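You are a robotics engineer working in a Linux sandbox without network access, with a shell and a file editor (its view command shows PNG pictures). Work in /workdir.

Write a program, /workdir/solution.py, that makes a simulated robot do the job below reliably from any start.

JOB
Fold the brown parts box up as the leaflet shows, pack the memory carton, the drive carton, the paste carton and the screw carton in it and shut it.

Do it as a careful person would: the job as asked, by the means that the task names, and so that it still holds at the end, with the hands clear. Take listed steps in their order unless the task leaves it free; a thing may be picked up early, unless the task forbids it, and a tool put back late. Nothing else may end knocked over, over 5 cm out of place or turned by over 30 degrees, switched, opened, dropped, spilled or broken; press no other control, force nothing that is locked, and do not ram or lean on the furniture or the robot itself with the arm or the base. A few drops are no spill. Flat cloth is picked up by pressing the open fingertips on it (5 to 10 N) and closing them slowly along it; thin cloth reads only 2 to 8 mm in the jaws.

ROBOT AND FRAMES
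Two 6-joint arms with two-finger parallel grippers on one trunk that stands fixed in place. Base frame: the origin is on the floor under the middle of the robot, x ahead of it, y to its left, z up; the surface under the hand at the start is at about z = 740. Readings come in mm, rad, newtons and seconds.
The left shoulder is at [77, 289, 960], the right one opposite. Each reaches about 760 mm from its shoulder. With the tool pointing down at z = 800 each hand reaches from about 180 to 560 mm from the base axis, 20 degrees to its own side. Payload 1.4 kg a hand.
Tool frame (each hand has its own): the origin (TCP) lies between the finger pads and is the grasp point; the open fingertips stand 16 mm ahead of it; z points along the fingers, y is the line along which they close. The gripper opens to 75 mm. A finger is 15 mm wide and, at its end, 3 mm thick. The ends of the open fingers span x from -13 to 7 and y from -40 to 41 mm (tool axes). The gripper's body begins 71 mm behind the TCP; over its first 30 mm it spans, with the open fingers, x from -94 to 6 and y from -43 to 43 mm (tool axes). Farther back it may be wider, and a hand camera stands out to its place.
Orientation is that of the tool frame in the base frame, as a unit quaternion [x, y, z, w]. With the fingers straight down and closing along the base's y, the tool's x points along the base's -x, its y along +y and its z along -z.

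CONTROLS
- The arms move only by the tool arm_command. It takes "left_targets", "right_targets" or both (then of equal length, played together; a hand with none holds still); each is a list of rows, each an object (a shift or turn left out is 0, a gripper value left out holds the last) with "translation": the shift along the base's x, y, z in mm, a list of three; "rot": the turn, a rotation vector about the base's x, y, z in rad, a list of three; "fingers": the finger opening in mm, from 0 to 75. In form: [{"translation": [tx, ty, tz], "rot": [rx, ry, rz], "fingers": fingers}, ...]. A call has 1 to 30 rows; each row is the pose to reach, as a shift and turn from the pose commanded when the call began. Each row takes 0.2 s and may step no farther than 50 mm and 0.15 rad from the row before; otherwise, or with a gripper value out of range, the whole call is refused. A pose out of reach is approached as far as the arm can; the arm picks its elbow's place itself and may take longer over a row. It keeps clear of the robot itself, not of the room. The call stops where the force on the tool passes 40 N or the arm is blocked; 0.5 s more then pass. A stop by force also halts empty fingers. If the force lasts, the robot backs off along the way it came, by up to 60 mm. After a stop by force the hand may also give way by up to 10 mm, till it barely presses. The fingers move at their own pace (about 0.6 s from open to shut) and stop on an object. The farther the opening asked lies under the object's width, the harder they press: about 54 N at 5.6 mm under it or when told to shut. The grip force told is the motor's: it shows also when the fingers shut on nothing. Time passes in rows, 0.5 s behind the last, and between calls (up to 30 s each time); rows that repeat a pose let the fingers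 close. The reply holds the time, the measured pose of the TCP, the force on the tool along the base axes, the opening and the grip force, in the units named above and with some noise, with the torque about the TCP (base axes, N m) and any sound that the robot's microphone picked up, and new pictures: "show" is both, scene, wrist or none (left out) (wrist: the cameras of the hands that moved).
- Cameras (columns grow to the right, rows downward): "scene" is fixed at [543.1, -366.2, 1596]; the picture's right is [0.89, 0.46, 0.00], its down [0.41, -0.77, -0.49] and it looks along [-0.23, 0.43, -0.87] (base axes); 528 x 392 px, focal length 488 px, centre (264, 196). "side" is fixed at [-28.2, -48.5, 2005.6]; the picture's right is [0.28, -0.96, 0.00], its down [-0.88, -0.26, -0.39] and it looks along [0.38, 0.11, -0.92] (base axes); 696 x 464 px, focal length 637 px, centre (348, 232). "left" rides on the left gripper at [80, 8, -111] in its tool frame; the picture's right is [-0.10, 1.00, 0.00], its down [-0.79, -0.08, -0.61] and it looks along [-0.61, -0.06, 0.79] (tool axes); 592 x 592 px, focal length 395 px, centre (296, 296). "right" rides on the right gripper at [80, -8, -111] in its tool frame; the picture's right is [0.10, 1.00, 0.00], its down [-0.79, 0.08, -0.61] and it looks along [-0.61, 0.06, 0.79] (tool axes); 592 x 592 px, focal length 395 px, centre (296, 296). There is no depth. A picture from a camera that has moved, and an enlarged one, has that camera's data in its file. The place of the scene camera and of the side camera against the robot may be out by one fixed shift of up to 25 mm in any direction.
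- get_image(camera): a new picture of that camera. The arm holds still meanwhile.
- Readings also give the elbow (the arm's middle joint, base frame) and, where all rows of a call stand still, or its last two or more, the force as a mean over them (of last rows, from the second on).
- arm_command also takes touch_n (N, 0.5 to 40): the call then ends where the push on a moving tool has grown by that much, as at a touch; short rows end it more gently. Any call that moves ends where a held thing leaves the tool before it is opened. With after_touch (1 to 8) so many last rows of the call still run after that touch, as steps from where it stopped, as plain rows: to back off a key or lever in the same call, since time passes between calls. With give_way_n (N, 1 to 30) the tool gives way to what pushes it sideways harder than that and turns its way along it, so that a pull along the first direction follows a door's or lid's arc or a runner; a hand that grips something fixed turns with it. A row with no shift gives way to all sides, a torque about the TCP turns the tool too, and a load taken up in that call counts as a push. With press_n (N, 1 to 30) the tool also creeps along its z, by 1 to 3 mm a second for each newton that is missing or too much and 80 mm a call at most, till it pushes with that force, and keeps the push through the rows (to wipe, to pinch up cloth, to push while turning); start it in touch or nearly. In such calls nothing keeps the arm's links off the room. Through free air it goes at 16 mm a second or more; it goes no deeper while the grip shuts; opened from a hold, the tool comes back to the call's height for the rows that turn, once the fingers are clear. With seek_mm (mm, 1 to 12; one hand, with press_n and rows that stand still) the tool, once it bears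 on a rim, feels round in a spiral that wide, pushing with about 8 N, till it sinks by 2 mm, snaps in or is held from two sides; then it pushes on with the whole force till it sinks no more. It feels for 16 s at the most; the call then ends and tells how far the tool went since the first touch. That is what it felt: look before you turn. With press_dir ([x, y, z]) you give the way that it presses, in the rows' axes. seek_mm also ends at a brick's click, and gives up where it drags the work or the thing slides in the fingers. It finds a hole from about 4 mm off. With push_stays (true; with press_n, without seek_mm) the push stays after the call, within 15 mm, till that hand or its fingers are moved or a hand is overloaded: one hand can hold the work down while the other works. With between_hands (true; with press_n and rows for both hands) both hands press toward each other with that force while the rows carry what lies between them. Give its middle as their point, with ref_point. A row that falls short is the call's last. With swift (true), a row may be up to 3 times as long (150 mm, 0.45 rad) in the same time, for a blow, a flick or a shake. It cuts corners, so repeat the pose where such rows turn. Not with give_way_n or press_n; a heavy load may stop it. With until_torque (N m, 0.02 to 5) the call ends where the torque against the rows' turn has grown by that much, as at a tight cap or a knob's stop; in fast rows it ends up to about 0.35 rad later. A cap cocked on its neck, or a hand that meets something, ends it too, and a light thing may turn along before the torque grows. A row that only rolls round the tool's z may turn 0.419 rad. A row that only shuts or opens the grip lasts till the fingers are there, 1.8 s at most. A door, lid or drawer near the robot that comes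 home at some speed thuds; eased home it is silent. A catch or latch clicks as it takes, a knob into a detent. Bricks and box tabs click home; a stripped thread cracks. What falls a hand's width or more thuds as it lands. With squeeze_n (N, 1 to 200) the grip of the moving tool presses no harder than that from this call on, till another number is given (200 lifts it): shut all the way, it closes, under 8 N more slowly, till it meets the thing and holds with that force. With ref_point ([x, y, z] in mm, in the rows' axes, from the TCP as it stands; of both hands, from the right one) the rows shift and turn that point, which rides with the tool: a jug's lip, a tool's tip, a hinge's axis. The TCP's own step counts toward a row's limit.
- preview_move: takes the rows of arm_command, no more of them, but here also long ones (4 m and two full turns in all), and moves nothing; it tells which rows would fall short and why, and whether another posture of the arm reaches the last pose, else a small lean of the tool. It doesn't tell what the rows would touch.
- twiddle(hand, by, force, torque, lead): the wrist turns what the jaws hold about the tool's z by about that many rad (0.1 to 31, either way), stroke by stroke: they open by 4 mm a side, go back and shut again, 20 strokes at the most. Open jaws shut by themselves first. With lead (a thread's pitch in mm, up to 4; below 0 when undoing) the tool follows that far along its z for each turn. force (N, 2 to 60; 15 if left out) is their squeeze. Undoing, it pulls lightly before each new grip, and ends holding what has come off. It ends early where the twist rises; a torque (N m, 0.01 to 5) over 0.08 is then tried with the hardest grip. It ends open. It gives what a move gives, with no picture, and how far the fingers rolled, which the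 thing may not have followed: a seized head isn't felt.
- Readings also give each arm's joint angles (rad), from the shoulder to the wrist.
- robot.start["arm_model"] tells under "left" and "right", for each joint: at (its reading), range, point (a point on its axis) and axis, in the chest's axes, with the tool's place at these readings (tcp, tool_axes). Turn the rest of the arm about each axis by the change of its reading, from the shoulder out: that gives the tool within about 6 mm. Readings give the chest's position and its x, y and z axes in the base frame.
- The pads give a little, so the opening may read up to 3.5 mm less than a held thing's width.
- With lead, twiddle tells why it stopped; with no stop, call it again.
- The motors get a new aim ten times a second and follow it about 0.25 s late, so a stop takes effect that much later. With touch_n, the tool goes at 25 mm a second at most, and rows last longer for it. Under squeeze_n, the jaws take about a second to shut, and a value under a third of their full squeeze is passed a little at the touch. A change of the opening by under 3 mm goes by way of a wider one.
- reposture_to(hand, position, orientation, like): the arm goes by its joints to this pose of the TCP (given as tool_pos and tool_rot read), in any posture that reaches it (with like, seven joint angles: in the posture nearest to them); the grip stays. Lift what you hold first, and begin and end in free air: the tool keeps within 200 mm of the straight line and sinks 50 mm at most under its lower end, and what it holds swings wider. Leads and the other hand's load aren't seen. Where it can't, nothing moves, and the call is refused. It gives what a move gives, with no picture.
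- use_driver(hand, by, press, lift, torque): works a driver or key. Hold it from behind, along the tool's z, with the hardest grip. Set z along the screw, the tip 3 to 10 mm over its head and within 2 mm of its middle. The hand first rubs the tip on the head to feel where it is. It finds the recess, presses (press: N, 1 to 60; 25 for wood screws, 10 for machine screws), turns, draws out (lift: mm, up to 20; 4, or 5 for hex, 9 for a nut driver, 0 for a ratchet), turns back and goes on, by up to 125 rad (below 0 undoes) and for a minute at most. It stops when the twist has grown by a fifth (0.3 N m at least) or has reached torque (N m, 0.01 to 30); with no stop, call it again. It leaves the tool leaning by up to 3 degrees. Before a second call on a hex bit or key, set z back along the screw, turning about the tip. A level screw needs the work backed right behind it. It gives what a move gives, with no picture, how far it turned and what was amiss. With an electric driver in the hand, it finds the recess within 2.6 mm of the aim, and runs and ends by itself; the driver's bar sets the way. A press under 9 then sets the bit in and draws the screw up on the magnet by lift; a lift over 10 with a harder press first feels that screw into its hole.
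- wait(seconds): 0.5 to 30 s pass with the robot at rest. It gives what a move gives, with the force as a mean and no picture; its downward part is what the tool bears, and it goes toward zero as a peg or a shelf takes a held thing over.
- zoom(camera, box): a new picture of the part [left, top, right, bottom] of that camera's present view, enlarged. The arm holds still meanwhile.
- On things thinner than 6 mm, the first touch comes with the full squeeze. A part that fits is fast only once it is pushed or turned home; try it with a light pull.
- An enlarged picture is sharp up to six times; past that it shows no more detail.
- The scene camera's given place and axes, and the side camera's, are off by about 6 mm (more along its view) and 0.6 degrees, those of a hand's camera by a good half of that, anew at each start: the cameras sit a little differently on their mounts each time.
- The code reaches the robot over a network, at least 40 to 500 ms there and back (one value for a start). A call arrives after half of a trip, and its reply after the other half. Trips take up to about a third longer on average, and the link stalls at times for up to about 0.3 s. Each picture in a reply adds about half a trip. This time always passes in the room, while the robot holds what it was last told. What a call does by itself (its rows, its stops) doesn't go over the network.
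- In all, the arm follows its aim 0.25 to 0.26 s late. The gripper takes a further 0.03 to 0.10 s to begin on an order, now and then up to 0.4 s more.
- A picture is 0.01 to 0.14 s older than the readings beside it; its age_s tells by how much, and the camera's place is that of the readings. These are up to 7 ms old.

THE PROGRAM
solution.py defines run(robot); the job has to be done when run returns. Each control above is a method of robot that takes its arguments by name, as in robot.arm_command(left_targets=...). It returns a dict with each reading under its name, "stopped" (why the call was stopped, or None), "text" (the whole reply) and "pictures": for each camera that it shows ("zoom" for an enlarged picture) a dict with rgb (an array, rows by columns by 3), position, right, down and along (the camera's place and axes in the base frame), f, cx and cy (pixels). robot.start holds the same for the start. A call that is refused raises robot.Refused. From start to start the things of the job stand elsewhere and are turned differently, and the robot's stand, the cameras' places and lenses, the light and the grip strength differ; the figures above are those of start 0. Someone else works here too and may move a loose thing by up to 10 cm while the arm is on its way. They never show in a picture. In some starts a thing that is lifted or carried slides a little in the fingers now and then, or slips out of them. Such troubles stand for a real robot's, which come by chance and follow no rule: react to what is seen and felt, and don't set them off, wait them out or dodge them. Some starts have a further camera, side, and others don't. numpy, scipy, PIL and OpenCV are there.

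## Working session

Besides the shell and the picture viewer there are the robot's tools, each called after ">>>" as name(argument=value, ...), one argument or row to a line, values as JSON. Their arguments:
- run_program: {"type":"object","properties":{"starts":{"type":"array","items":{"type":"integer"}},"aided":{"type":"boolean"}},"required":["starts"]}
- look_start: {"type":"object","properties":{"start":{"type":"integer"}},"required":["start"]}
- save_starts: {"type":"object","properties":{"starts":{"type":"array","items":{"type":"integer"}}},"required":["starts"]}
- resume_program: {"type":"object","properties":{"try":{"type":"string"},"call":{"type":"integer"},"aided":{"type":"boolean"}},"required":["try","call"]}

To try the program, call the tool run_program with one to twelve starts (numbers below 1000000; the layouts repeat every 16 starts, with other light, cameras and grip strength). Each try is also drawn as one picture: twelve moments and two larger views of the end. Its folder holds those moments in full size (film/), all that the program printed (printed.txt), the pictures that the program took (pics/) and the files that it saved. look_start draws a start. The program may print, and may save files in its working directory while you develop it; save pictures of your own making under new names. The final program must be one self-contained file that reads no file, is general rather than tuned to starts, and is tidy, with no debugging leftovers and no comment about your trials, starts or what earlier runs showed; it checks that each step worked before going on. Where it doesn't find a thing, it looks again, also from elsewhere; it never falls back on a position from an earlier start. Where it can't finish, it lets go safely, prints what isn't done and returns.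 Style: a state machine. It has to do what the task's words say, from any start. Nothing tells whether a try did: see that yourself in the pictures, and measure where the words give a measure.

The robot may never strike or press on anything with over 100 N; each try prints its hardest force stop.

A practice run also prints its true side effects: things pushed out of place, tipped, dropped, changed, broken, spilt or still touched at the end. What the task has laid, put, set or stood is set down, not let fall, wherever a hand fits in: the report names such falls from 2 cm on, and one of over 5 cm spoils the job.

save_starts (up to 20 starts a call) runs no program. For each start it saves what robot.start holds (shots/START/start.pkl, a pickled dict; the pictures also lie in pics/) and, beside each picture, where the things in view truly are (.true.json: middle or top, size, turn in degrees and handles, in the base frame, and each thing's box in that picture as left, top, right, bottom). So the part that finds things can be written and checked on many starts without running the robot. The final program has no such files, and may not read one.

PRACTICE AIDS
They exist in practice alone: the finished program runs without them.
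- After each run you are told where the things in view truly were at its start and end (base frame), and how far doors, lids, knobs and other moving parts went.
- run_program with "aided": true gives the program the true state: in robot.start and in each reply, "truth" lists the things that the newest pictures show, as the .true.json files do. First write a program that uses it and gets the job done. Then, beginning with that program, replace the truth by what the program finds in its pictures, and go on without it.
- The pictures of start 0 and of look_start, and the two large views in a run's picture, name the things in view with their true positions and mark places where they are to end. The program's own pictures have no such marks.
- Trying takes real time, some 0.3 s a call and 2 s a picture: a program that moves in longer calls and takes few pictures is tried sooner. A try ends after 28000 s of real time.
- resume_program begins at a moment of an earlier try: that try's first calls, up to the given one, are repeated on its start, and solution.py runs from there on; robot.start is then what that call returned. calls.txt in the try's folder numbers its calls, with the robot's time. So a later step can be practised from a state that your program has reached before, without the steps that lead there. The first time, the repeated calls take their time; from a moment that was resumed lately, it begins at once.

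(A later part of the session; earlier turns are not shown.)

```bash
cd /workdir && cat src/e_fit.py src/f_table.py
```

```text
# ---------------------------------------------------------------- the box in pictures

def rims(spacing=7.0):
    """Points round every panel: (place, direction, outward normal, face normal), and the panel's number."""
    frames, owners = [], []
    for number, (_, _, _, outline) in enumerate(PANELS.values()):
        for a, b in zip(np.array(outline, float), np.roll(np.array(outline, float), -1, 0)):
            count, along = round(np.linalg.norm(b - a) / spacing), unit(b - a)
            for share in (np.arange(count) + 0.5) / max(count, 1):
                frames.append([(*(a + share * (b - a)), CARD / 2, 1), (*along, 0, 0),
                               (along[1], -along[0], 0, 0), (0, 0, 1, 0)])
                owners.append(number)
    return np.array(frames).transpose(0, 2, 1), np.array(owners)


RIMS, RIM_OWNERS = rims()


def dot(a, b):
    return np.einsum("...i,...i->...", a, b)


def contours(panels, eye, left_out):
    """The edges of the folded box that show from a point, all in the box frame: points on them,
    points just beside them, and whether no other card lies behind them."""
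    points, along, outward, face = (panels[RIM_OWNERS, :3] @ RIMS).transpose(2, 0, 1)
    aside = unit(np.cross(along, points - eye))
    aside *= np.sign(dot(aside, outward))[:, None]
    points = points + face * np.sign(dot(aside, face))[:, None] * CARD / 2
    beside = points + 2 * aside
    flat = (np.r_[[eye], beside] - panels[:, None, :3, 3]) @ panels[:, :3, :3]
    origin, target = flat[:, :1], flat[:, 1:]
    share = origin[..., 2] / (origin[..., 2] - target[..., 2] + 1e-9)
    met = panel_at(origin + share[..., None] * (target - origin)) == np.arange(len(panels))[:, None]
    shown = ~(met & ((share < 1) | (np.abs(target[..., 2]) < 5))).any(0)
    shown &= np.array([name not in left_out for name in PANELS])[RIM_OWNERS]
    return points[shown], beside[shown], ~met.any(0)[shown]


class Edges:
    """How well lines in a picture pass for edges of card, at one degree of blur."""

    def __init__(self, view, blur):
        self.view, self.blur = view, blur
        layers = []
        for layer, gain in ((np.log(view.smooth.sum(2) + 30), 3.5), (view.brown.clip(-0.15, 0.25), 9.0)):
            layer = cv2.GaussianBlur(layer, (0, 0), blur) * (gain * math.hypot(blur, 1))
            layers += [cv2.Sobel(layer, cv2.CV_32F, 1, 0), cv2.Sobel(layer, cv2.CV_32F, 0, 1)]
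        self.slopes = np.dstack(layers)

    def rate(self, points, beside, outer):
        """From -1 to 1 for each world point; 0 where it is out of sight. Outer ones show against the table."""
        view = self.view
        pixels = view.project(points)[0]
        across = unit(view.project(beside)[0] - pixels)
        slopes = view.sample(self.slopes, pixels)
        shade, colour = dot(slopes[..., :2], across), -dot(slopes[..., 2:], across)
        shade = shade ** 2 / (dot(slopes[..., :2], slopes[..., :2]) + 1)
        colour = colour * np.abs(colour) / (dot(slopes[..., 2:], slopes[..., 2:]) + 6)
        inside = view.sample(view.brown, pixels - (2 + self.blur) * across)
        rating = np.where(outer, colour + 0.2 * shade - 0.25, 0.8 * shade - 0.25) - np.interp(inside, (0, 0.1), (0.4, 0))
        return rating * view.sample(view.clear, pixels, cv2.BORDER_CONSTANT)


def shapes(name):
    """The ways in which the creases of a panel may be bent."""
    if name == "front wall":
        return [{name: wall, "wall top": max(0.0, 0.5 * curl - 10), "inner wall": min(curl, 0.5 * curl + 10)}
                for wall in range(0, 91, 3) for curl in range(0, 181, 6) if curl < 40 + 2 * wall]
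    if name == "back wall":
        return [{name: wall, "lid": lid} for wall in range(0, 91, 3) for lid in range(-3, 97, 3) if lid < 25 + wall]
    return [{name: angle} for angle in range(-50 if "ear" in name else 0, 131, 2)]


class BoxFit:
    """Fits the box's place and creases to some views. Each view may differ a little about the place."""

    def __init__(self, box, table, views):
        self.box, self.table, self.views = box, table, views
        self.coarse, self.fine = ([Edges(view, blur) for view in views] for blur in (2.5, 0.8))
        self.places = [box.place.copy() for _ in views]
        self.angles = dict(box.angles)
        self.unknown = set()  # panels that are left out for now

    def outlines(self, angles):
        panels = np.array(list(panel_poses(angles).values()))
        outlines = []
        for view, place in zip(self.views, self.places):
            lying = on_table(*place)
            points, beside, outer = contours(panels, apply(inverse(lying), view.pose[:3, 3]), self.unknown)
            outlines.append((points, beside, outer & self.table.lies_behind(view, apply(lying, points))))
        return outlines

    @staticmethod
    def rate(edges, outline, places):
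        """The ratings of an outline's points, for each of some places."""
        poses = np.array([on_table(*place)[:3].T for place in places])
        points, beside = (part @ poses[:, :3] + poses[:, 3:] for part in outline[:2])
        return edges.rate(points, beside, outline[2])

    def shift(self, reach, swing):
        """Try all places within a reach and a turn."""
        span = np.arange(-reach, reach + 1, 5)
        places = np.mean(self.places, 0) + block(span, span, np.arange(-swing, swing + 1, 2))
        outlines = [[part[outline[2]][::2] for part in outline] for outline in self.outlines(self.angles)]
        scores = [sum(self.rate(edges, outline, some).sum(1) for edges, outline in zip(self.coarse, outlines))
                  for some in np.array_split(places, len(places) // 2000 + 1)]
        self.places = [places[np.concatenate(scores).argmax()]] * len(self.views)

    def settle(self):
        """Let each view find its own best place nearby."""
        middle = np.mean(self.places, 0)
        for index, outline in enumerate(self.outlines(self.angles)):
            for size in (1.6, 1.6, 0.8, 0.4, 0.2):
                places = self.places[index] + size * block((-1, 0, 1), (-1, 0, 1), (-0.4, 0, 0.4))
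                strays = (((places - middle) * (1, 1, 3)) ** 2).sum(1)
                self.places[index] = places[(self.rate(self.fine[index], outline, places).sum(1) - strays / 3).argmax()]

    def bend(self, changes, maps):
        """Take the best of some changes of the creases. What doesn't show is left as it was."""
        def score(angles):
            moved = sum(min(abs(angle - self.box.angles[name]), 12) for name, angle in angles.items())
            return sum(self.rate(edges, outline, [place]).sum()
                       for edges, outline, place in zip(maps, self.outlines(angles), self.places)) - 0.15 * moved

        self.angles = max(({**self.angles, **change} for change in [{}] + changes), key=score)

    def polish(self, steps):
        self.settle()
        follower = {"front wall": "inner wall", "wall top": "inner wall", "back wall": "lid"}
        for name in filter(self.box.loose.__contains__, PANELS):
            changes = [{name: self.angles[name] + sign * step} for step in steps for sign in (-1, 1)]
            if follower.get(name) in self.box.loose:
                total = self.angles[name] + self.angles[follower[name]]
                changes += [{**change, follower[name]: total - change[name] - (change[name] - self.angles[name]) / 2}
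                            for change in changes]
            self.bend([change for change in changes if min(change.values()) > -2 or "ear" in name], self.fine)

    def agreement(self):
        """For each view, the sum of the outline's ratings and how many of its points are in sight."""
        ratings = [self.rate(edges, outline, [place])[0][outline[2]]
                   for edges, outline, place in zip(self.fine, self.outlines(self.angles), self.places)]
        return np.array([(rating.sum(), np.count_nonzero(rating)) for rating in ratings])

    @property
    def quality(self):
        total, count = self.agreement().sum(0)
        return total / max(count, 40)

    @property
    def place(self):
        return np.average(self.places, 0, self.agreement()[:, 0].clip(1e-3) ** 2)

    def still_holds(self, index, view):
        """Whether a later view from the same camera shows the edges that one of the views showed."""
        outline, place = self.outlines(self.angles)[index], self.places[index]
        before, now = (self.rate(edges, outline, [place])[0] for edges in (self.fine[index], Edges(view, 0.8)))
        telling = (before > 0.3) & (now != 0)
        return telling.sum() < 20 or now[telling].mean() > 0.55 * before[telling].mean()

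    def run(self, worked, reach=20, swing=8):
        """Fit afresh after some panels were worked on."""
        self.unknown = {other for name in worked for other in borne_by(name)}
        self.shift(reach, swing)
        self.settle()
        self.unknown = set()
        for name in worked:
            self.box.loose.update(shapes(name)[0])
            self.bend(shapes(name), self.coarse if name.endswith("wall") else self.fine)
        self.polish((2, 4, 6, 9, 12))
        self.polish((1, 2, 4))
        return self


# ---------------------------------------------------------------- the cartons and the table

BEARINGS = np.array([level(angle)[:2] for angle in range(0, 360, 10)])


def tint(colour, rgb):
    """How strongly each pixel has a colour, from about 0 to 0.3."""
    red, green, blue = cv2.split(rgb / (rgb.sum(2, keepdims=True) + 30))
    return {"green": green - np.maximum(red, blue), "blue": blue - (red + green) / 2 - 0.02,
            "orange": np.minimum(red - green, 2 * (green - blue)) - 0.03, "white": rgb.min(2) / 1000}[colour]


def fit_block(hull, eye, size):
    """Fit a block that rests on the table to its outline, as cast on the table from the eye.
    Returns the misfit and the block's x, y and yaw."""
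    yaws = np.arange(0, 180, 1.5)
    axes = np.stack([np.c_[cosd(yaws), sind(yaws)], np.c_[-sind(yaws), cosd(yaws)]], 1)
    corners = (vec((1, 1), (-1, 1), (-1, -1), (1, -1)) * size[:2] / 2) @ axes
    scale = (eye[2] - TABLE_Z) / (eye[2] - TABLE_Z - size[2])
    extent = (hull @ BEARINGS.T).max(0)
    top = (scale * corners @ BEARINGS.T).max(1)
    feet = (corners + (eye[:2] - hull.mean(0)) * (1 - 1 / scale)) @ BEARINGS.T
    # A side face may be too dark to show.
    outlines = [top, np.maximum(top, feet.max(1))] + [np.maximum(top, feet[:, [k - 1, k]].max(1)) for k in range(4)]
    miss = extent - np.array(outlines)
    middle = miss @ BEARINGS * 2 / len(BEARINGS)
    miss -= middle @ BEARINGS.T
    misfit = np.hypot(miss.std(2), 0.4 * miss.mean(2))
    best = np.unravel_index(misfit.argmin(), misfit.shape)
    return misfit[best], vec(*(eye[:2] + (middle[best] - eye[:2]) / scale), yaws[best[1]])


class Carton:
    """A carton, its place (x, y, yaw) if known, and its slot in the box frame."""

    def __init__(self, name, colour, size, slot):
        self.name, self.colour, self.slot = name, colour, slot
        self.size = vec(*size)  # length, width and height as it rests
        self.rests = [self.size[order] for order in ([0, 1, 2], [0, 2, 1], [1, 2, 0])]
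        self.place = None
        self.former = []  # the places from which it has been moved
        self.packed = False

    @property
    def pose(self):
        return on_table(*self.place)

    def corners(self):
        return apply(self.pose, block((-0.5, 0.5), (-0.5, 0.5), (0, 1)) * self.size)

    def gaps(self, points):
        beyond = np.abs(apply(inverse(self.pose), points) - Z * self.size / 2) - self.size / 2
        return np.linalg.norm(beyond.clip(0), axis=-1)

    def footprints(self, places):
        """Points all over the carton's waist, for each of some places."""
        waist = block(np.linspace(-0.5, 0.5, 7), (-0.5, 0, 0.5), (0.5,)) * self.size
        x, y, yaw = np.array(places).T[..., None]
        return np.stack([x + waist[:, 0] * cosd(yaw) - waist[:, 1] * sind(yaw),
                         y + waist[:, 0] * sind(yaw) + waist[:, 1] * cosd(yaw), 0 * x + waist[:, 2] + TABLE_Z], -1)

    def sightings(self, view, centre, reach, cell=1.0):
        """The patches of a view that may be this carton, as (misfit, place, size)."""
        span = np.arange(-reach, reach, cell)
        rgb, seen = view.from_above(view.smooth, centre[0] + span, centre[1] + span, TABLE_Z)
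        strength, square = tint(self.colour, rgb), np.ones((3, 3), np.uint8)
        seen[[0, -1]] = seen[:, [0, -1]] = False
        for least in np.arange(0.04, 0.25, 0.015):
            patches = cv2.morphologyEx(((strength > least) & seen).astype(np.uint8), cv2.MORPH_CLOSE, square)
            for contour in cv2.findContours(patches, cv2.RETR_LIST, cv2.CHAIN_APPROX_SIMPLE)[0]:
                hull = cv2.convexHull(contour)
                if not 900 < cv2.contourArea(hull) * cell ** 2 < min(7000, 1.7 * cv2.contourArea(contour) * cell ** 2):
                    continue
                inside = cv2.fillConvexPoly(np.zeros_like(patches), hull, 1)
                ring = cv2.dilate(inside, square, iterations=4) > cv2.dilate(inside, square)
                own, around = np.percentile(strength[inside > 0], 70), np.median(strength[ring])
                if not seen[ring].all() or own < max(0.08, 1.22 * around):
                    continue
                for doubt, size in zip((0, 0.5, 0.8), self.rests):
                    misfit, place = fit_block(centre[:2] + span[hull[:, 0]], view.pose[:3, 3], size)
                    yield misfit + doubt, place, size

    def shows_at(self, view, place):
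        """Whether a view has the carton's colour at a place, even if some of it is hidden."""
        strength = tint(self.colour, view.smooth)
        own = view.sample(strength, view.project(self.footprints([place])[0])[0])
        return np.percentile(own, 65) > max(0.08, 1.3 * np.median(strength[view.clear > 0]))

    def find(self, views, centre, reach):
        """Look for the carton within reach of a point. Its place is None if it isn't there."""
        found = [sighting for view in views for sighting in self.sightings(view, centre, reach)]
        self.misfit, self.place, self.size = min(found + [(1.8, None, self.size)], key=lambda sighting: sighting[0])
        return self.place is not None


class Table:
    """Where the table top is bare, but for the box and the cartons, and where its front edge is."""

    CELL = 4.0
    XS, YS = np.arange(160, 880, CELL), np.arange(-420, 300, CELL)
    # Only the nearest row of things in the table's front part is taken to be low.
    LOW, ROW, FRONT_PART = 30.0, 105.0, 285.0

    def __init__(self):
        self.edge = 0.0
        self.bare = np.zeros((len(self.YS), len(self.XS)), np.uint8)
        self.distances = None

    def cells(self, points):
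        return (points[..., :2] - (self.XS[0], self.YS[0])) / self.CELL

    def chart(self, views, known):
        """Take in some views. Known things, each given by its corners, count as bare table."""
        steps = np.zeros(len(self.XS) - 4)
        for view in views:
            layers, seen = view.from_above(np.dstack([view.brown, view.smooth.sum(2)]), self.XS, self.YS, TABLE_Z)
            brown, light = cv2.split(cv2.medianBlur(layers[..., [0, 1, 1]].copy(), 3))[:2]
            grey = seen & (brown < 0.12)
            grey &= np.abs(brown - np.percentile(brown[grey], 35)) < 0.02
            brown, light = brown - np.median(brown[grey]), light / np.median(light[grey])
            # Shadows are warmer than the lit table.
            bare = seen & (brown > -0.04) & (brown < np.interp(light, (0.5, 0.95), (0.11, 0.03))) & (light < 1.35)
            steps += (bare[:, 4:] & (seen & ~bare)[:, :-4]).sum(0) - (bare[:, :-4] & seen[:, 4:]).sum(0)
            self.bare |= bare
            for corners in known:
                if view.shows(corners).any():
                    shade = self.cells(view.on_level(view.project(corners)[0], TABLE_Z))
                    cv2.fillConvexPoly(self.bare, cv2.convexHull(np.round(shade).astype(np.int32)), 1)
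        self.edge = self.edge or self.XS[2 + np.convolve(steps, (1, 2, 2, 2, 1), "same")[:70].argmax()]
        free = cv2.morphologyEx(self.bare, cv2.MORPH_CLOSE, np.ones((5, 5), np.uint8)) * (self.XS > self.edge)
        free = cv2.morphologyEx(free, cv2.MORPH_OPEN, np.ones((7, 7), np.uint8))
        front = (self.XS > self.edge) & (self.XS < self.edge + self.FRONT_PART)
        nearest = self.YS[((1 - free[:, front]).sum(1) * self.CELL > 70) & (self.YS < -80)].max(initial=self.YS[0])
        low = (self.XS < self.edge + self.FRONT_PART) & (self.YS > nearest - self.ROW)[:, None]
        self.distances = self.CELL * np.dstack([cv2.distanceTransform(room, cv2.DIST_L2, 5).clip(0, 100)
                                                for room in (free, free | low)])

    def distances_at(self, points):
        """How far the ground under some points is from any other thing, and from any tall one."""
        return np.moveaxis(View.sample(self.distances, self.cells(points)), -1, 0)

    def gaps(self, points):
        to_any, to_tall = self.distances_at(points)
        return np.minimum(to_tall, np.hypot(to_any, (points[..., 2] - TABLE_Z - self.LOW).clip(0)))

    def lies_behind(self, view, points):
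        behind = view.on_level(view.project(points)[0], TABLE_Z)
        return (behind[:, 0] > self.edge + 3) & (behind[:, 1] < 450)
```

```bash
cd /workdir && cat src/g_eyes.py src/i_pack.py
```

```text
# ---------------------------------------------------------------- looking

def view_pose(target, toward, tilt, distance):
    """A tool pose whose camera sees a point, clear of the fingers, along a heading and tilt."""
    sight = level(toward) * sind(tilt) - Z * cosd(tilt)
    return tip_at(target - distance * sight, attitude(toward, tilt - 20, toward), (80, 0, -111))


class Eyes:
    """Finds the arms' errors, and keeps track of the box."""

    # Places over the flat blank, and attitudes, from which each hand looks at it.
    STATIONS = {
        "left": (((-90, 20, 200), (0, 0, 0)), ((-20, 30, 150), (-70, 0, 0)), ((0, -50, 110), (-20, 25, -60)),
                 ((-40, 60, 150), (50, 0, 0)), ((10, 90, 110), (10, 25, 20)), ((0, -40, 70), (-60, 10, 180)),
                 ((-70, -40, 70), (-80, 15, -90))),
        "right": (((-70, -100, 150), (30, 15, 60)), ((0, -130, 110), (90, 15, 90)), ((-30, -60, 110), (0, 30, 70)),
                  ((20, -60, 120), (60, 35, 50)), ((-70, -100, 80), (70, 15, 0)), ((30, -110, 80), (140, 25, 70))),
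    }
    LOOKOUTS = {"left": view_pose(vec(415, 160, TABLE_Z), -42, 37, 420),
                "right": view_pose(vec(415, 130, TABLE_Z), 68, 52, 500)}

    SURVEY = ((400, -220), (400, -50), (590, -30), (610, -210))  # together, views of these show all cartons

    def __init__(self, rig, box, table, cartons):
        self.rig, self.box, self.table, self.cartons = rig, box, table, cartons
        # For the lookouts and the scene camera, the true pose relative to the supposed one.
        self.fixes = {side: np.eye(4) for side in HANDS}
        self.fit = None  # of the last look

    def is_retired(self, side):
        return np.abs(self.rig.arms[side].aim - self.LOOKOUTS[side]).max() < 3

    def retire(self, side):
        """Bring a hand to its lookout, which is out of the other hand's way."""
        if not self.is_retired(side):
            self.rig.travel(side, self.LOOKOUTS[side], 0, self.box.clearance(side))
        if self.rig.arms[side].unsure:
            self.rig.settle(side)

    def calibrate(self, count):
        """Look at the flat blank from that many stations a hand, and from the lookouts."""
        rig, box = self.rig, self.box
        sightings, fingers = [], []

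        def sight(side, search):
            view, arm = rig.hand_view(side), rig.arms[side]
            guess = match_blank(view, box.place, 70, box.place[2] + np.arange(-10, 11, 2))[1:] if search else box.place
            seen, weight, agreeing = sight_blank(view, on_table(*guess))
            if agreeing > 80:
                sightings.append((side, arm.joints(arm.reading), seen, weight))
            box.place, self.misfits = calibrate(rig.arms, sightings, fingers, box.place)
            return view

        for side, arm in rig.arms.items():
            views = []
            for point, angles in self.STATIONS[side][:count]:
                station = box.pose @ tip_at(point, attitude(*angles))
                if side == "right":
                    station[1, 3] -= max(0.0, box.place[1] - FOLD_Y - 10)
                for share in np.arange(0, 0.7, 0.1):
                    nearer = blend(station, self.LOOKOUTS[side], share)
                    if arm.room(nearer) > 0.03:
                        rig.travel(side, nearer, 75)
                        views.append(sight(side, len(views) < 2))
                        break
            rays = sight_fingers(arm, views)
            if rays is not None:
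                fingers.append((side, arm.width, rays))
            self.retire(side)
            sight(side, False)
        self.fix_watchers()
        return len(fingers) == 2 and (self.misfits < 6).sum() > 1.6 * count

    def watch(self, camera):
        """A view of the box from a hand at its lookout, or from the scene camera."""
        rig = self.rig
        view = rig.hand_view(camera) if camera in HANDS else rig.scene_view(apply(self.box.pose, (0, 50, 0)), 420)
        view.pose = view.pose @ self.fixes.get(camera, np.eye(4))
        return view

    def fix_watchers(self):
        """Make the lookouts and the scene camera agree about the flat blank."""
        box, self.fixes = self.box, {side: np.eye(4) for side in HANDS}
        for camera, shift, swing in (("left", 2, 0.5), ("right", 2, 0.5), ("scene", 15, 0.8)):
            view = self.watch(camera)
            guess = match_blank(view, box.place, 4 * shift, box.place[2] + vec(-2, 0, 2))[1:]
            seen, weight, agreeing = sight_blank(view, on_table(*guess))
            if agreeing > 80 or camera in HANDS:
                sureness, prior = weight.T @ weight, np.diag(np.repeat((shift, swing), 3) ** -2.0)
                gap = six_of(inverse(view.pose) @ box.pose @ inverse(seen))
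                self.fixes[camera] = nudge(np.linalg.solve(sureness + prior, sureness @ gap))

    def find_blank(self):
        for side in HANDS[::-1]:
            self.retire(side)
        self.box.place = vec(*match_blank(self.rig.hand_view("left"), (430, 200), 200, range(-45, 46, 3))[1:])

    def look(self, worked=()):
        """Clear the hands away and find the box anew, after some of its panels were worked on."""
        for side in HANDS[::-1]:
            self.retire(side)
        views = [self.watch(camera) for camera in self.fixes]
        fit = BoxFit(self.box, self.table, views).run(worked)
        if fit.quality < 0.65 * (self.fit.quality if self.fit else 0.3):
            fit = max(fit, BoxFit(self.box, self.table, views).run(worked, 120, 30), key=lambda other: other.quality)
        self.box.place, self.box.angles, self.fit = fit.place, dict(fit.angles), fit

    def confirm_box(self, side):
        """Make sure, with a hand that has stayed at its lookout, that the box is where it was last seen."""
        if self.is_retired(side) and not self.fit.still_holds(HANDS.index(side), self.watch(side)):
            raise Trouble("the box has been moved")

    def view_of(self, place):
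        """Look down at a place on the table with the right hand, as steeply as it can."""
        arm, target = self.rig.arms["right"], vec(*place[:2], TABLE_Z)
        stations = (view_pose(target, heading(target - arm.base), tilt, 380) for tilt in range(22, 70, 2))
        station = next((station for station in stations if arm.room(station) > 0.1), self.LOOKOUTS["right"])
        self.rig.travel("right", station, 0, self.box.clearance("right"))
        return self.rig.hand_view("right")

    def survey(self, places):
        """Look at some places for the cartons that aren't packed, and for free room."""
        views = [self.view_of(place) for place in places]
        for carton in self.cartons:
            if not carton.packed:
                carton.find(views, vec(510, -80), 310)
        known = [carton.corners() for carton in self.cartons if carton.place is not None]
        self.table.chart(views, known + [apply(self.box.pose, corners) for corners in self.box.corners().values()])

    def find_lost_cartons(self):
        """If any carton's place is unknown, look for it, and again from other places."""
        for aside in ((0, 0), (-50, -60), (45, 70), None):
            lost = [carton.name for carton in self.cartons if carton.place is None]
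            if lost and aside is None:
                raise Trouble(f"the {' and the '.join(lost)} can't be seen")
            if lost:
                self.survey([*np.add(self.SURVEY, aside), self.box.place[:2].clip(None, (450, 80))])


# ---------------------------------------------------------------- moving the cartons

# A way to take hold of a carton: the tool's pose in the carton's frame, the carton's width between
# the fingers, and how good the hold is.
Grip = namedtuple("Grip", "pose across merit")


class Packer:
    """Moves the cartons with the right hand: out of the folding's way, into reach, and into the box."""

    LEEWAY = 2.5  # the least gap between the gripper and anything else

    def __init__(self, rig, box, table, cartons, eyes):
        self.rig, self.box, self.table, self.cartons, self.eyes = rig, box, table, cartons, eyes
        self.arm = rig.arms["right"]

    def resting(self, place):
        """The pose of a carton at a place, which may be on the box's floor."""
        lying = on_table(*place)
        return lying @ pose(CARD * Z * on_panel("floor", apply(inverse(self.box.pose), lying[:3, 3])))

    def obstacles(self, carton):
        """A function that tells how far points are from all that stands on the table but this carton."""
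        card = self.box.cloud()
        card = cKDTree(apply(self.box.pose, card[card[:, 2] > 5]))
        things = [self.table] + [other for other in self.cartons if other is not carton and other.place is not None]
        return lambda points: np.min([card.query(points, distance_upper_bound=30)[0] - CARD / 2]
                                     + [thing.gaps(points) for thing in things], axis=0)

    def in_the_way(self, points, margin=0.0):
        """Which points lie where the blank will pass on its way to the bench, or where the hands fold it."""
        box = self.box
        there = vec(*box.bench[:2], box.place[2])
        places = np.r_[np.linspace(box.place, there, 12), np.linspace(there, box.bench, 6)]
        swept = cKDTree(np.concatenate([apply(on_table(*place), EDGE_POINTS)[:, :2] for place in places]))
        aside, ahead = np.abs(points[..., 0] - box.bench[0]) - margin, box.bench[1] - points[..., 1] - margin
        return ((swept.query(points[..., :2], distance_upper_bound=30)[0] < 8 + margin)
                | (aside < 100) & (ahead < 195) | (aside < 165) & (ahead < 135))

    def blocking(self):
        return [carton for carton in self.cartons
                if carton.place is None or self.in_the_way(carton.footprints([carton.place])).any()]

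    def leeway(self, tool, opening, gaps, room=0.1):
        """How near the gripper comes to anything at a pose and over it; 0 if it can't get there."""
        if min(self.arm.room(tool), self.arm.room(pose(20 * Z) @ tool)) < room:
            return 0.0
        cloud = apply(tool, gripper_cloud(opening))
        camera = apply(tool, gripper_solids(opening)[-1])
        return min(gaps(np.r_[cloud, cloud[::4] + 65 * Z]).min(), camera[:, 2].min() - TABLE_Z - 12)

    @staticmethod
    def holds(carton, leans=(-12, 0, 10, 20, 28, 35), yaws=(0, 180, 90, -90), backs=(0, 12)):
        """Ways to take a carton between the fingers, in the middle or somewhat toward the hand's back."""
        length, width, height = carton.size
        return [Grip(tip_at(max(11.5, height - 10) * Z - back * level(yaw), attitude(yaw, lean, yaw), (0, 0, TIP - 5)),
                     across, -abs(lean - 8) / 8 - across / 10 - back / 8)
                for yaw in yaws for across in [length if yaw % 180 else width] if across < 50
                for lean in leans for back in backs if back < length / 4]

    def plan_transfer(self, carton, goals, gaps):
        """The first of the goals to which the carton can be lifted, with the best grip; or None."""
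        start = self.resting(carton.place)
        grips = [(self.leeway(start @ grip.pose, grip.across + 18, gaps), grip) for grip in self.holds(carton)]
        grips = [(leeway, grip) for leeway, grip in grips if leeway > self.LEEWAY]
        for goal in goals if grips else ():
            plans = []
            for place in (goal, goal + 180 * Z):
                for taking, grip in grips:
                    tool = self.resting(place) @ grip.pose
                    setting = self.leeway(tool, grip.across + 7, gaps)
                    if setting > self.LEEWAY:
                        plans.append((grip.merit + min(taking, 8) + min(setting, 8) - tool[:3, 0] @ level(40), grip, place))
            if plans:
                return max(plans, key=lambda plan: plan[0])[1:]
        return None

    def plan_drag(self, carton, goals, gaps):
        """The first of the goals to which the shut fingertips can draw the carton, with their pose; or None."""
        length, _, height = carton.size
        touches = [tip_at(apply(carton.pose, (along, 0, height)), attitude(yaw, lean, yaw), (6, 0, TIP))
                   for lean in (12, 25, 35, 41, 47, 52) for along in (0, length / 2 - 13, 13 - length / 2)
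                   for yaw in heading(carton.place - self.arm.base) + vec(5, 25, -15, 50, -35)]
        touches = [touch for touch in touches if self.leeway(touch, 0, gaps) > self.LEEWAY][:6]
        for goal in goals if touches else ():
            places = np.linspace(carton.place, goal, 12)
            passing = gaps(carton.footprints(places)).min(1)
            for touch in touches if passing[1:].min() >= min(6, passing[0] + 0.1) else ():
                grip = Grip(inverse(carton.pose) @ touch, 0, 0)
                if all(self.leeway(on_table(*place) @ grip.pose, 0, gaps) > self.LEEWAY for place in places[2::3]):
                    return grip, goal
        return None

    def is_handy(self, carton, place, gaps):
        """Whether a carton at this place could be gripped in a way that suits the box."""
        return any(self.leeway(on_table(*place) @ grip.pose, grip.across + 18, gaps, 0.17) > self.LEEWAY + 2.5
                   for grip in self.holds(carton, (10, 20), (0, 180), (0,)))

    def free_places(self, carton, yaws, gaps, least):
        """Places for a carton at least that far from where it is or has been, the best first."""
        places = block(np.arange(self.table.edge + 35, 680, 12), np.arange(-290, 0, 10), yaws)
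        ways = [np.linalg.norm((places - former)[:, :2], axis=1) for former in [carton.place] + carton.former]
        prints = carton.footprints(places)
        room = gaps(prints).min(1)
        free = (ways[0] > least) & (np.min(ways, 0) > 18) & (room > 8) & ~self.in_the_way(prints, 10).any(1)
        far = np.linalg.norm(places[:, :2] - self.arm.base[:2], axis=1).clip(430)
        return places[free][np.argsort((0.05 * ways[0] + 0.2 * far - np.minimum(room, 20))[free])]

    def shift(self, carton, least, handy):
        """Move a carton at least that far to a free place, or to a handy one, if there is a way to."""
        gaps = self.obstacles(carton)
        for plan, act, yaws in ((self.plan_transfer, self.transfer, (0, 30, 60, 90)),
                                (self.plan_drag, self.drag, carton.place[2:])):
            found = plan(carton, (place for place in self.free_places(carton, yaws, gaps, least)
                                  if not handy or self.is_handy(carton, place, gaps)), gaps)
            if found:
                carton.former.append(carton.place)
                act(carton, *found)
                return True
        return False

    def make_room(self, carton):
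        """Move a carton to a better place, or else one of those that hem it in."""
        def distance(other):
            return np.linalg.norm(other.place[:2] - carton.place[:2])

        others = sorted((other for other in self.cartons if other is not carton and not other.packed), key=distance)
        fresh = [other for other in others if distance(other) < 130 and len(other.former) < len(carton.former)]
        moves = ([(carton, 20, True)] + [(other, 60, True) for other in fresh] + [(carton, 20, False)]
                 + [(other, 60, False) for other in others])
        if not any(self.shift(*move) for move in moves):
            raise Trouble(f"there is no way to get at the {carton.name}")

    def clear(self):
        self.eyes.find_lost_cartons()
        for carton in sorted(self.blocking(), key=lambda carton: carton.place[1])[:1]:
            self.make_room(carton)

    def pack(self, carton):
        self.eyes.find_lost_cartons()
        u, v, yaw = carton.slot
        slot = vec(*apply(self.box.pose, (u, v, 0))[:2], self.box.place[2] + yaw)
        plan = self.plan_transfer(carton, [slot], self.obstacles(carton))
        if plan is None:
            self.make_room(carton)
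            return
        self.transfer(carton, *plan)
        u, v, _ = apply(inverse(self.box.pose), carton.footprints([carton.place])[0]).T
        # The lid's wings and flap come down inside the walls.
        carton.packed = np.abs(u).max() < 73 and -56 < v.min() < v.max() < 70 and np.linalg.norm((carton.place - slot)[:2]) < 9

    def close_in(self, carton, grip, opening):
        """Look at a carton from near by and go over it. Returns the pose at which the hand meets it."""
        rig, expected = self.rig, carton.place
        hover = max((rig.raised("right", self.resting(expected) @ grip.pose @ pose(-back * Z), up)
                     for back, up in ((65, 40), (30, 65), (0, 80))), key=lambda tool: min(self.arm.room(tool), 0.04))
        rig.travel("right", hover, opening, self.box.clearance("right"))
        view = rig.hand_view("right")
        if not carton.find([view], expected, 90) and carton.shows_at(view, expected):
            carton.place = expected
        if carton.place is None or np.linalg.norm(wrap(carton.place - expected, 180)) > 15:
            raise Trouble(f"the {carton.name} isn't where it was")
        carton.place = expected + wrap(carton.place - expected, 180)
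        meeting = self.resting(carton.place) @ grip.pose
        rig.move({"right": [rig.raised("right", meeting, 60)]})
        return meeting

    def check_arrival(self, carton, goal):
        self.rig.lift("right", 55)
        if not carton.find([self.eyes.view_of(goal)], goal, 130):
            raise Trouble(f"the {carton.name} isn't where it was put")

    def transfer(self, carton, grip, goal):
        """Lift a carton, carry it as low as may be and set it down."""
        rig, setting = self.rig, self.resting(goal) @ grip.pose
        taking = self.close_in(carton, grip, grip.across + 18)
        carton.place = None
        rig.move({"right": [pose(20 * Z) @ taking, taking]}, step=10)
        rig.move({"right": [0]}, squeeze_n=25)
        if abs(self.arm.width + 1 - grip.across) > 4:
            raise Trouble(f"the fingers missed the {carton.name}")

        def safely(low):
            tips = apply(low, [FINGERTIPS])
            to_box = np.linalg.norm((np.abs(apply(inverse(self.box.pose), tips)[0, :2]) - (87, 72)).clip(0))
            nearest = min(self.table.distances_at(tips)[1][0], to_box if self.box.angles["front wall"] > 45 else np.inf)
            return rig.raised("right", low, np.interp(nearest, (65, 110), (34, 0)))

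        begin, end = (rig.raised("right", low, 32) for low in (taking, setting))
        way = [safely(low) for low in [begin] + rig.swing_way("right", begin, end)]
        try:
            rig.move({"right": [pose(10 * Z) @ taking] + way + [pose(20 * Z) @ setting]}, step=20, laden=True)
        except Trouble:
            if self.arm.width > grip.across - 5:
                rig.travel("right", taking, height=80)
            raise
        rig.move({"right": [pose(-Z) @ setting]}, step=5, laden=True)
        rig.move({"right": [grip.across + 7]}, squeeze_n=FULL_GRIP)
        self.check_arrival(carton, goal)

    def drag(self, carton, grip, goal):
        """Draw a carton over the table under the shut fingertips."""
        rig, end = self.rig, on_table(*goal) @ grip.pose
        begin = self.close_in(carton, grip, 0)
        carton.place = None
        rig.move({"right": [pose(15 * Z) @ begin]}, step=15)
        rig.move({"right": [pose(-3 * Z) @ begin]}, step=5)
        sunk = pose((apply(self.arm.actual, FINGERTIPS) - apply(begin, FINGERTIPS)) * Z)
        force = 1.5 * unit(end[:3, 3] - begin[:3, 3]) - 5 * Z
        rig.move({"right": [self.arm.pushing(sunk @ tool, force) for tool in (begin, end)]}, step=8)
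        self.check_arrival(carton, goal)
```

```bash
cd /workdir && cat src/h_fold.py
```

```text
# ---------------------------------------------------------------- folding

# How a panel is bent on the table: a point on its crease, the crease's length, the heading and distance of its edge,
# the lean of the folding hand, where the other hand holds down, and the angle, force and seconds
# of the last press. Card springs back by about two fifths, so it is bent far past upright.
Crease = namedtuple("Crease", "point length outward width lean hold angle force seconds")
CREASES = {
    "left side": Crease((-86.7, 32), 136, 180, 48.8, 30, (30, -50), 148, 19, 7),
    "right side": Crease((86.7, 42), 136, 0, 48.8, -30, (-30, -50), 146, 17, 7),
    "front wall": Crease((0, -71.5), 172, -90, 101.0, -28, (0, 52), 70, 1, 3),
    "wall top": Crease((-17, -123.0), 165, -90, 49.7, *[None] * 5),
    "left lid wing": Crease((-81.5, 210), 118, 180, 41.0, 25, (10, 148), 163, 7, 6),
    "right lid wing": Crease((81.5, 212), 118, 0, 41.0, -28, (-40, 150), 163, 7, 6),
    "lid flap": Crease((0, 253), 153, 90, 41.0, 0, (0, 160), 100, 5, 2),
}
FROM_FRONT = attitude(20, 45, 79)
FROM_BACK = attitude(-90, 35, -90)
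OVER_FRONT_WALL = astride(-90, -1, -28)
FLAT_FROM_FRONT = attitude(20, 55, 90)
FULL_GRIP = 200
FOLD_Y, PACK_Y = 150.0, 50.0  # there both hands reach the box's front half, or its lid


@lru_cache(maxsize=None)
def gripper_cloud(width):
    """Points along the edges of a gripper's solids."""
    return np.concatenate([np.linspace(solid[i], solid[k], int(np.linalg.norm(solid[i] - solid[k]) / 3) + 2)
                           for solid in gripper_solids(width)
                           for i in range(8) for k in range(i) if i ^ k in (1, 2, 4)])


class Folder:
    """The hand movements that fold and shut the box. Points and forces are in the box frame."""

    def __init__(self, rig, box, eyes):
        self.rig, self.box, self.eyes = rig, box, eyes
        self.tries = 0  # how often the present step has been tried before

    def at(self, point, rot, spot=FINGERTIPS):
        return self.box.pose @ tip_at(point, rot, spot)

    def push(self, side, point, rot, force, spot=FINGERTIPS):
        return self.rig.arms[side].pushing(self.at(point, rot, spot), self.box.pose[:3, :3] @ force, spot)

    def push_face(self, side, name, angles, point, rot, force, gap=0.0):
        """Shut fingers, their tips near a point, push on the outside of a panel that stands upright."""
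        panel = panel_poses(angles)[name]
        cloud = apply(inverse(panel) @ tip_at(point, rot), gripper_cloud(0))
        inward = panel[:3, 2] * (1, 1, 0)
        depth = cloud[on_panel(name, cloud), 2].max()
        return self.push(side, point - inward * (depth + gap), rot, inward * force)

    def reached(self, side, spot=FINGERTIPS):
        return apply(inverse(self.box.pose) @ self.rig.arms[side].actual, spot)

    def travel(self, side, target, opening):
        self.rig.travel(side, target, opening, self.box.clearance(side))

    def approach(self, side, target, opening):
        """Travel to a pose, but make sure that the box is still there before coming down."""
        rise = TABLE_Z + self.box.clearance(side) - apply(target, FINGERTIPS)[2]
        self.travel(side, self.rig.raised(side, target, max(rise, 0.0)), opening)
        self.eyes.confirm_box(OTHER[side])
        self.rig.move({side: [target]})

    @contextmanager
    def holding(self, side, point, rot, force):
        """One hand holds the card down while the other works."""
        point = vec(*point, CARD)
        self.approach(side, self.at(point + 6 * Z, rot), 0)
        self.rig.move({side: [self.at(point, rot), self.push(side, point, rot, -3 * Z),
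                              self.push(side, point - Z, rot, -force * Z)]}, step=10)
        yield
        self.eyes.retire(OTHER[side])
        self.rig.move({side: [self.at(point - Z, rot), self.at(point + 15 * Z, rot)]}, step=12)

    def touch(self, side, point, shift):
        """Set the shut fingertips on the flat blank so that they trail the wrist in a shift; leading,
        they would jam. Returns the pose at which they meet the card."""
        arm, point = self.rig.arms[side], apply(self.box.pose, (*point, 0))

        def merit(tool):
            room = min(arm.room(pose(offset) @ tool) for offset in (20 * Z, 20 * Z + shift + 25 * unit(shift)))
            return 3 * min(room, 0.15) + min(unit(apply(tool, -Arm.HAND) - point) @ unit(shift), 0.03)

        tool = max((tip_at(point, attitude(yaw, lean, yaw)) for lean in (26, 0)
                    for yaw in {"left": (-15, -55, 25), "right": (50, 95, 10)}[side]), key=merit)
        self.approach(side, pose(14 * Z) @ tool, 0)
        self.rig.move({side: [pose(-Z) @ tool]}, step=5)
        return arm.actual

    def slide(self, goal, points):
        """Slide the blank to a place under the fingertips, set at a point for each hand."""
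        rig, box = self.rig, self.box
        ends, forces = {}, {}
        for side, point in points.items():
            shift = apply(on_table(*goal) - box.pose, (*point, 0))
            ends[side] = pose(shift + 4 * unit(shift)) @ self.touch(side, point, shift)
            forces[side] = 2.6 * unit(shift) - 7 * Z
        box.place, aims = vec(*goal), dict(ends)
        for _ in range(2):
            rig.move({side: [rig.arms[side].pushing(aim, forces[side])] for side, aim in aims.items()}, step=10)
            for side, end in ends.items():
                short = apply(end, FINGERTIPS) - apply(rig.arms[side].actual, FINGERTIPS)
                aims[side] = pose(short * (1, 1, 0)) @ aims[side]
        for side in reversed(points):
            rig.lift(side, 15)

    def bring_to_bench(self):
        """One hand shifts the blank and two turn it; a locked front wall gives a handle for both."""
        box = self.box
        if box.locked and box.place[1] < FOLD_Y + 20:
            self.carry(box.bench)
        elif abs(box.place[2]) < 3 or np.linalg.norm((box.place - box.bench)[:2]) > 30:
            self.slide((*box.bench[:2], box.place[2]), {"left": (0, 30)})
        else:
            front = -152 if box.angles["front wall"] + box.curl < 3 else -30
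            self.slide(box.bench, {"left": (0, 175), "right": (0, front)})

    def pry(self, name):
        """Raise a flat panel's edge a little: one finger presses beside its crease while the other
        squeezes its edge, and the hand rolls."""
        rig, arm, crease = self.rig, self.rig.arms["left"], CREASES[name]
        outward, opening = level(crease.outward), crease.width + 9
        # The arm gives way toward its shoulder, so for a panel on the far side the fingers start farther out and down.
        far = max(outward[0], 0)
        point, drop = vec(*crease.point, 0) - (7 - 2 * far) * outward, (1.85, 1.6, 2.1)[self.tries % 3] + 0.4 * far

        def stance(camera):
            rot = astride(crease.outward, camera, 0, np.degrees(2.2 / opening))
            return rot, -np.sign(rot[:, 1] @ outward)

        rot, inner = max(map(stance, (-1, 1)), key=lambda s: arm.room(self.at(point + outward * opening / 2, s[0])))
        spot = (0, inner * (opening / 2 + 1.5), TIP)
        self.approach("left", self.at(point + 10 * Z, rot, spot), opening)
        rig.move({"left": [self.push("left", point, rot, -force * Z, spot) for force in (0, 0, 10, 23)]}, step=5)
        axis = self.box.pose[:3, :3] @ np.cross(outward, Z)
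        for _ in range(3):
            # The outer fingertip has to hang beside the edge without bearing on the table.
            excess = inner * opening * arm.actual[2, 1] - drop
            if abs(excess) > 0.2:
                rig.move({"left": [about(apply(arm.actual, spot), turn(axis, np.degrees(excess / opening))) @ arm.aim]})
        rig.move({"left": [crease.width - 8]}, squeeze_n=14)
        if arm.width > crease.width - 1:
            spot, gripping = (0, inner * (arm.width / 2 + 3), TIP), arm.actual
            rig.move({"left": [arm.pushing(about(apply(gripping, spot), turn(axis, angle)) @ gripping, -25 * Z, spot)
                               for angle in np.linspace(0, 29, 10)[1:]]})
            rig.wait(3)
        rig.move({"left": [opening + 4]}, squeeze_n=FULL_GRIP)
        rig.lift("left", 15)

    def stroke(self, side, name, rot):
        """Bend a panel over with the pad of the outer finger, hold it there and let it back."""
        rig, crease = self.rig, CREASES[name]
        outward, hinge, opening = level(crease.outward), vec(*crease.point, CARD / 2), 56
        spot = (-5 * np.sign(crease.lean), np.sign(rot[:, 1] @ outward) * opening / 2, TIP)

        begin = self.box.angles[name]

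        def arc(angle, force=None, beyond=0.0):
            radial = outward * cosd(angle) + Z * sind(angle)
            onward = Z * cosd(angle) - outward * sind(angle)
            radius = crease.width + beyond - (np.interp(angle, (20, 50, 85), (0, 4, 12)) if begin < 40 else 12)
            if force is None:
                moment = crease.length * (0.6 + angle / 90) * np.interp(angle, (0.8 * begin, 1.7 * begin + 1), (0.2, 1))
                load = onward * moment / crease.width - radial * np.interp(angle, (20, 45, 80), (4.5, 3, 0))
            else:
                load = force * (onward - 0.05 * radial)
            return self.push(side, hinge + radius * radial - onward * CARD / 2, rot, load, spot)

        if begin < 40:
            edge = hinge * (1, 1, 0) + outward * crease.width * cosd(begin)
            self.travel(side, self.at(edge + 7 * outward + 8 * Z, rot, spot), opening)
            rig.move({side: [self.at(edge + 7 * outward, rot, spot),
                             self.push(side, edge + 7 * outward - 4 * Z, rot, -4 * Z, spot)]}, step=6)
            edge[2] = np.clip(self.reached(side, spot)[2], -6, 4)
            rig.move({side: [self.push(side, edge, rot, -5 * Z - 4.5 * outward, spot)]}, step=8)
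            rig.move({side: [self.push(side, edge + 5 * Z, rot, -4.5 * outward, spot)]}, step=2.5)
            begin = 10
        else:
            self.travel(side, arc(begin - 28, 0, 12), opening)
        way = [arc(angle) for angle in np.arange(begin, crease.angle - 8, 10)]
        rig.move({side: way + [arc(crease.angle, crease.force)]}, step=12)
        rig.wait(crease.seconds)
        free = max(0.55 * crease.angle - 15, 15)
        rig.move({side: [arc(crease.angle - 10, 0.3 * crease.force)]
                  + [arc(angle, 0) for angle in np.linspace(crease.angle - 22, free + 5, 4)] + [arc(free, 0, 14)]},
                 step=16)

    def raise_panel(self, name):
        if self.box.angles[name] < 4:
            self.pry(name)
        else:
            with self.holding("right", CREASES[name].hold, FROM_FRONT, 25):
                self.stroke("left", name, astride(CREASES[name].outward, 1, CREASES[name].lean, 6))

    def fold_ear(self, name):
        """Push an ear round, low down, until it nearly meets its side wall."""
        side, rot, distance = {"left back ear": ("left", attitude(60, 25, -75), 42),
                               "right back ear": ("left", attitude(95, 28, -85), 48),
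                               "left front ear": ("right", attitude(-40, 32, 90), 42),
                               "right front ear": ("right", attitude(-60, 25, 60), 48)}[name]
        wall = PANELS[name][0]
        corner = np.sign(PANELS[name][3][0]) * (97.7, 68 + distance)

        def pushing(angle, force=0.0, gap=0.0):
            angles = {wall: 86, name: angle}
            point = apply(panel_poses(angles)[name], (*corner, 0))
            point[2] = np.interp(angle, (40, 90), (11, 21))
            return self.push_face(side, name, angles, point, rot, force, gap)

        hold = ("right", (-30, -50), FROM_FRONT, 22) if side == "left" else ("left", (0, 52), FROM_BACK, 22)
        begin = self.box.angles[name]
        with self.holding(*hold):
            self.travel(side, pushing(max(begin, -20) - 5, 0, 10), 0)
            if begin < 20:
                self.rig.move({side: [pushing(angle, 1) for angle in (0, 15, 35)]}, step=8, rest=8)
                begin = 20
            self.rig.move({side: [pushing(begin)] + [pushing(angle, 0.8) for angle in np.linspace(begin + 15, 160, 9)]},
                          step=14)
            self.rig.wait(4)
            self.rig.move({side: [pushing(angle) for angle in (135, 110, 85, 60)]}, step=20)

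    def raise_front_wall(self):
        """Crease the front wall, and set the side walls upright so that it can pass over their ears."""
        with self.holding("left", CREASES["front wall"].hold, FROM_BACK, 22):
            if self.box.angles["front wall"] < 18:
                self.stroke("right", "front wall", astride(-90, -1, CREASES["front wall"].lean, 6))
            for name, spot, rot in (("right side", (124.7, -58, 0), attitude(-70, 32, 68)),
                                    ("left side", (-124.7, -50, 0), attitude(105, 20, 20))):
                if self.box.angles[name] < 86:
                    clear, upright = (
                        self.push_face("right", name, {name: angle}, apply(panel_poses({name: angle})[name], spot),
                                       rot, force, gap) for angle, force, gap in ((76, 0, 8), (93, 1.5 + self.tries / 2, 0)))
                    self.travel("right", clear, 0)
                    self.rig.move({"right": [upright, upright, upright, clear]}, step=5)

    def roll_front_wall(self):
        """Roll the front wall over the ears and pinch it flat, then drive its tabs into the slots."""
        rig, rot, opening = self.rig, OVER_FRONT_WALL, 50
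        spot = (3, np.sign(rot[1, 1]) * (opening / 2 + 1.5), TIP)
        push = partial(self.push, "right")

        def rolling(wall, curl, gap=0.0):
            panel = panel_poses({"front wall": wall, "wall top": curl / 2, "inner wall": curl / 2})["inner wall"]
            edge, face, top = apply(panel, ((0, -172.7, 0), (0, -161.5, -gap), (0, -124, CARD / 2)))
            share = np.interp(wall + curl, (70, 110), (0, 1))
            point = (1 - share) * (edge - (0, 4 + gap, 12)) + share * face
            ahead = 0 if gap else np.interp(curl, (0, 50, 90, 140), (1.5, 2, 1, -1))
            moment = np.interp(curl, (0, 48, 180), (24, 155, 303))
            lever = point - top
            down = 0 if curl < 45 else np.clip((moment - ahead * lever[2]) / max(lever[1], 20), 0, 14)
            return push(point, rot, vec(0, ahead, -down), spot)

        stages = ((30, 8), (45, 15), (60, 22), (75, 32), (84, 45), (86, 55), (87, 70), (87, 85), (88, 100),
                  (88, 115), (89, 135))
        wall, curl = self.box.angles["front wall"], self.box.curl
        with self.holding("left", CREASES["front wall"].hold, FROM_BACK, 22):
            self.travel("right", rolling(wall - 6, curl - 10, 8), opening)
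            rig.move({"right": [rolling(max(wall, a), max(curl, b)) for a, b in stages if a > wall or b > curl]
                      + [rolling(*stages[-1])]}, step=11)
            rig.move({"right": [(push((0, -57, 22), rot, vec(0, 1, -5)), 36),
                                (push((0, -62, 12), rot, vec(0, 1, -2)), 24)]}, step=4)
            for width in (19, 16, 13, 10, 7, 0):
                rig.move({"right": [(push((0, max(width, 10) / 2 - 73, 12), rot, Y), width)]}, step=4, rest=2)
            rig.move({"right": [26, 26, self.at((0, -68, 24), rot)]}, step=10)
            self.drive_tabs(0)

    def drive_tabs(self, u):
        """Pinch the front wall lightly and wipe its inner side down, so that the tabs click in."""
        self.rig.move({"right": [0]}, squeeze_n=12)
        self.rig.move({"right": [self.push("right", (u, -68, 14), OVER_FRONT_WALL, -22 * Z)]}, step=3, rest=2)
        self.rig.move({"right": [self.at((u, -68, 16), OVER_FRONT_WALL), 26, 26]}, squeeze_n=FULL_GRIP)

    def lock_tabs(self):
        u = (-35, 20, 0)[self.tries % 3]
        self.approach("right", self.at((u, -66, 24), OVER_FRONT_WALL), 34)
        self.rig.move({"right": [self.at((u, -68, 12), OVER_FRONT_WALL), 0, 0, 26, 26,
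                                 self.at((u, -68, 24), OVER_FRONT_WALL)]}, step=6)
        self.drive_tabs(u)

    def carry(self, goal):
        """Slide the box to a place by its locked front wall."""
        grip = tip_at((0, -68, 24), astride(-90, -1, -22))
        self.approach("right", self.box.pose @ grip, 30)
        self.rig.move({"right": [0]}, squeeze_n=30)
        places = np.linspace(self.box.place, goal, 8)[1:]
        self.box.place = vec(*goal)
        self.rig.move({"right": [on_table(*place) @ grip for place in places]}, step=15, swing=5)
        self.rig.move({"right": [30, 30]}, squeeze_n=FULL_GRIP)
        self.rig.lift("right", 45)

    def lift_by_wing(self):
        """Pinch the lid's left wing and pull lid and back wall up by it."""
        rig = self.rig

        def pulling(angle, lean, force, tension):
            wing = panel_poses({"back wall": angle, "left lid wing": 97})["left lid wing"]
            point = apply(wing, (-101.5, 208, CARD / 2))
            radial = unit((point - (0, 71.5, 0)) * (0, 1, 1))
            return self.push("left", point, turn(wing[:3, 1], 7) @ attitude(-90, lean, 90),
                             force * np.cross(X, radial) + tension * radial, (0, 0, 10))

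        self.travel("left", pulling(self.box.angles["back wall"], -15, 0, 0), 28)
        rig.move({"left": [0]}, squeeze_n=12)
        rig.move({"left": [pulling(12 + 14 * k, 4 * k - 12, 1 + k / 4, 2) for k in range(5)]}, step=14)
        rig.wait(3)
        rig.move({"left": [pulling(52, 0, 1, 0), pulling(35, -5, 0, 0)]}, step=14)
        rig.move({"left": [28, 28, rig.arms["left"].aim @ pose(-45 * Z)]}, squeeze_n=FULL_GRIP)

    def raise_back_wall(self):
        """Bring the back wall upright and hold it there, pushing on the lid from behind."""
        def pushing(wall, lid, distance, lean, force):
            panel = panel_poses({"back wall": wall, "lid": lid})["lid"]
            return self.push("left", apply(panel, (0, 121 + distance, -2)), attitude(-10, lean, -85),
                             panel[:3, 2] * force)

        with self.holding("right", (-22, -12), attitude(0, 29, 100), 20):
            if self.box.angles["back wall"] < 18:
                self.lift_by_wing()
                return
            self.travel("left", self.at((0, 256, 62), attitude(-10, 22, -85)), 0)
            self.rig.move({"left": [pushing(*stage) for stage in (
                (19, 0, 112, 33, 0), (30, 3, 113, 40, 0.5), (42, 14, 114, 45, 1), (56, 25, 116, 45, 1.5),
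                (70, 31, 118, 45, 1.5), (82, 36, 119, 45, 1.8), (92, 40, 120, 45, 2))]}, step=15)
            self.rig.wait(5)
            self.box.angles.update({"back wall": 48, "lid": 20})
            self.rig.move({"left": [pushing(75, 32, 118, 45, 0), pushing(55, 22, 116, 45, 0), pushing(40, 14, 116, 40, 0),
                                    self.at((0, 225, 120), attitude(-10, 20, -85))]}, step=15)

    def straddling(self, wall, lid, lean, force, backing=0.0, distance=68):
        """The open left hand: one fingertip presses on the lid, the other backs the back wall."""
        panel = panel_poses({"back wall": wall, "lid": lid})["lid"]
        target = self.push("left", apply(panel, (0, 121 + distance, 0)), attitude(0, lean, -90),
                           panel[:3, 2] * force, (0, -38.5, TIP))
        return self.rig.arms["left"].pushing(target, -backing * self.box.pose[:3, 1], (0, 37.5, 8))

    def lower_lid(self):
        """Swing the lid over till its wings are in, with the right hand as a stop for the box."""
        def stop(force, gap=0.0):
            return self.push("right", (0, -75 - gap, 42), FLAT_FROM_FRONT, force * Y)

        self.approach("right", stop(0, 8), 0)
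        self.travel("left", self.at((0, 225, 120), attitude(0, 20, -90)), 0)
        stages = ((30, 14, 50, 0, 0, 62), (48, 20, 52, 0.5, 0, 63), (66, 30, 52, 1.3, 0, 66), (80, 38, 50, 2),
                  (90, 44, 48, 2.5), (90, 54, 43, 2.7), (90, 65, 31, 3))
        self.rig.move({"left": [(self.straddling(*stage), 75) for stage in stages],
                       "right": [stop(force) for force in (0, 0.8, 1.3, 1.7, 1.8, 1.2, 0.3)] + [stop(0, 30)]}, step=12)

    def tuck_flap(self):
        """Bend the flap in with the right hand while both hands bring the lid down."""
        def bending(lid, flap, force, gap=0.0):
            panel = panel_poses({"back wall": 90, "lid": lid, "lid flap": flap})["lid flap"]
            load = panel[:3, 2] * force
            return (self.straddling(90, lid, 96 - lid, 2, load[1] - 0.7),
                    self.push("right", apply(panel, (0, 280, -2 - gap)), FLAT_FROM_FRONT, load))

        self.rig.move({"right": [self.at((0, -105, 100), FLAT_FROM_FRONT), bending(65, 55, 0, 6)[1]]})
        for stages in (((65, 60, 1), (66, 80, 4), (67, 106, 7)), ((72, 105, 6.5), (77, 103, 5.5), (80, 98, 3), (81, 95, 0))):
            self.rig.move(dict(zip(HANDS, zip(*(bending(*stage) for stage in stages)))), step=8)
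        self.rig.move({"right": [self.at((0, -85, 80), FLAT_FROM_FRONT)]})

    def press_lid(self):
        rot = attitude(20, 35, 90)
        self.rig.move({"right": [self.at((0, -85, 100), rot), self.at((0, -45, 95), rot)]})
        self.rig.move({"right": [self.push("right", (0, -45, 53), rot, -4 * Z)]}, step=6)
        self.rig.lift("left", 40)
        self.rig.wait(10)
        self.rig.lift("right", 40)

    def shut(self):
        self.lower_lid()
        self.tuck_flap()
        self.press_lid()
```

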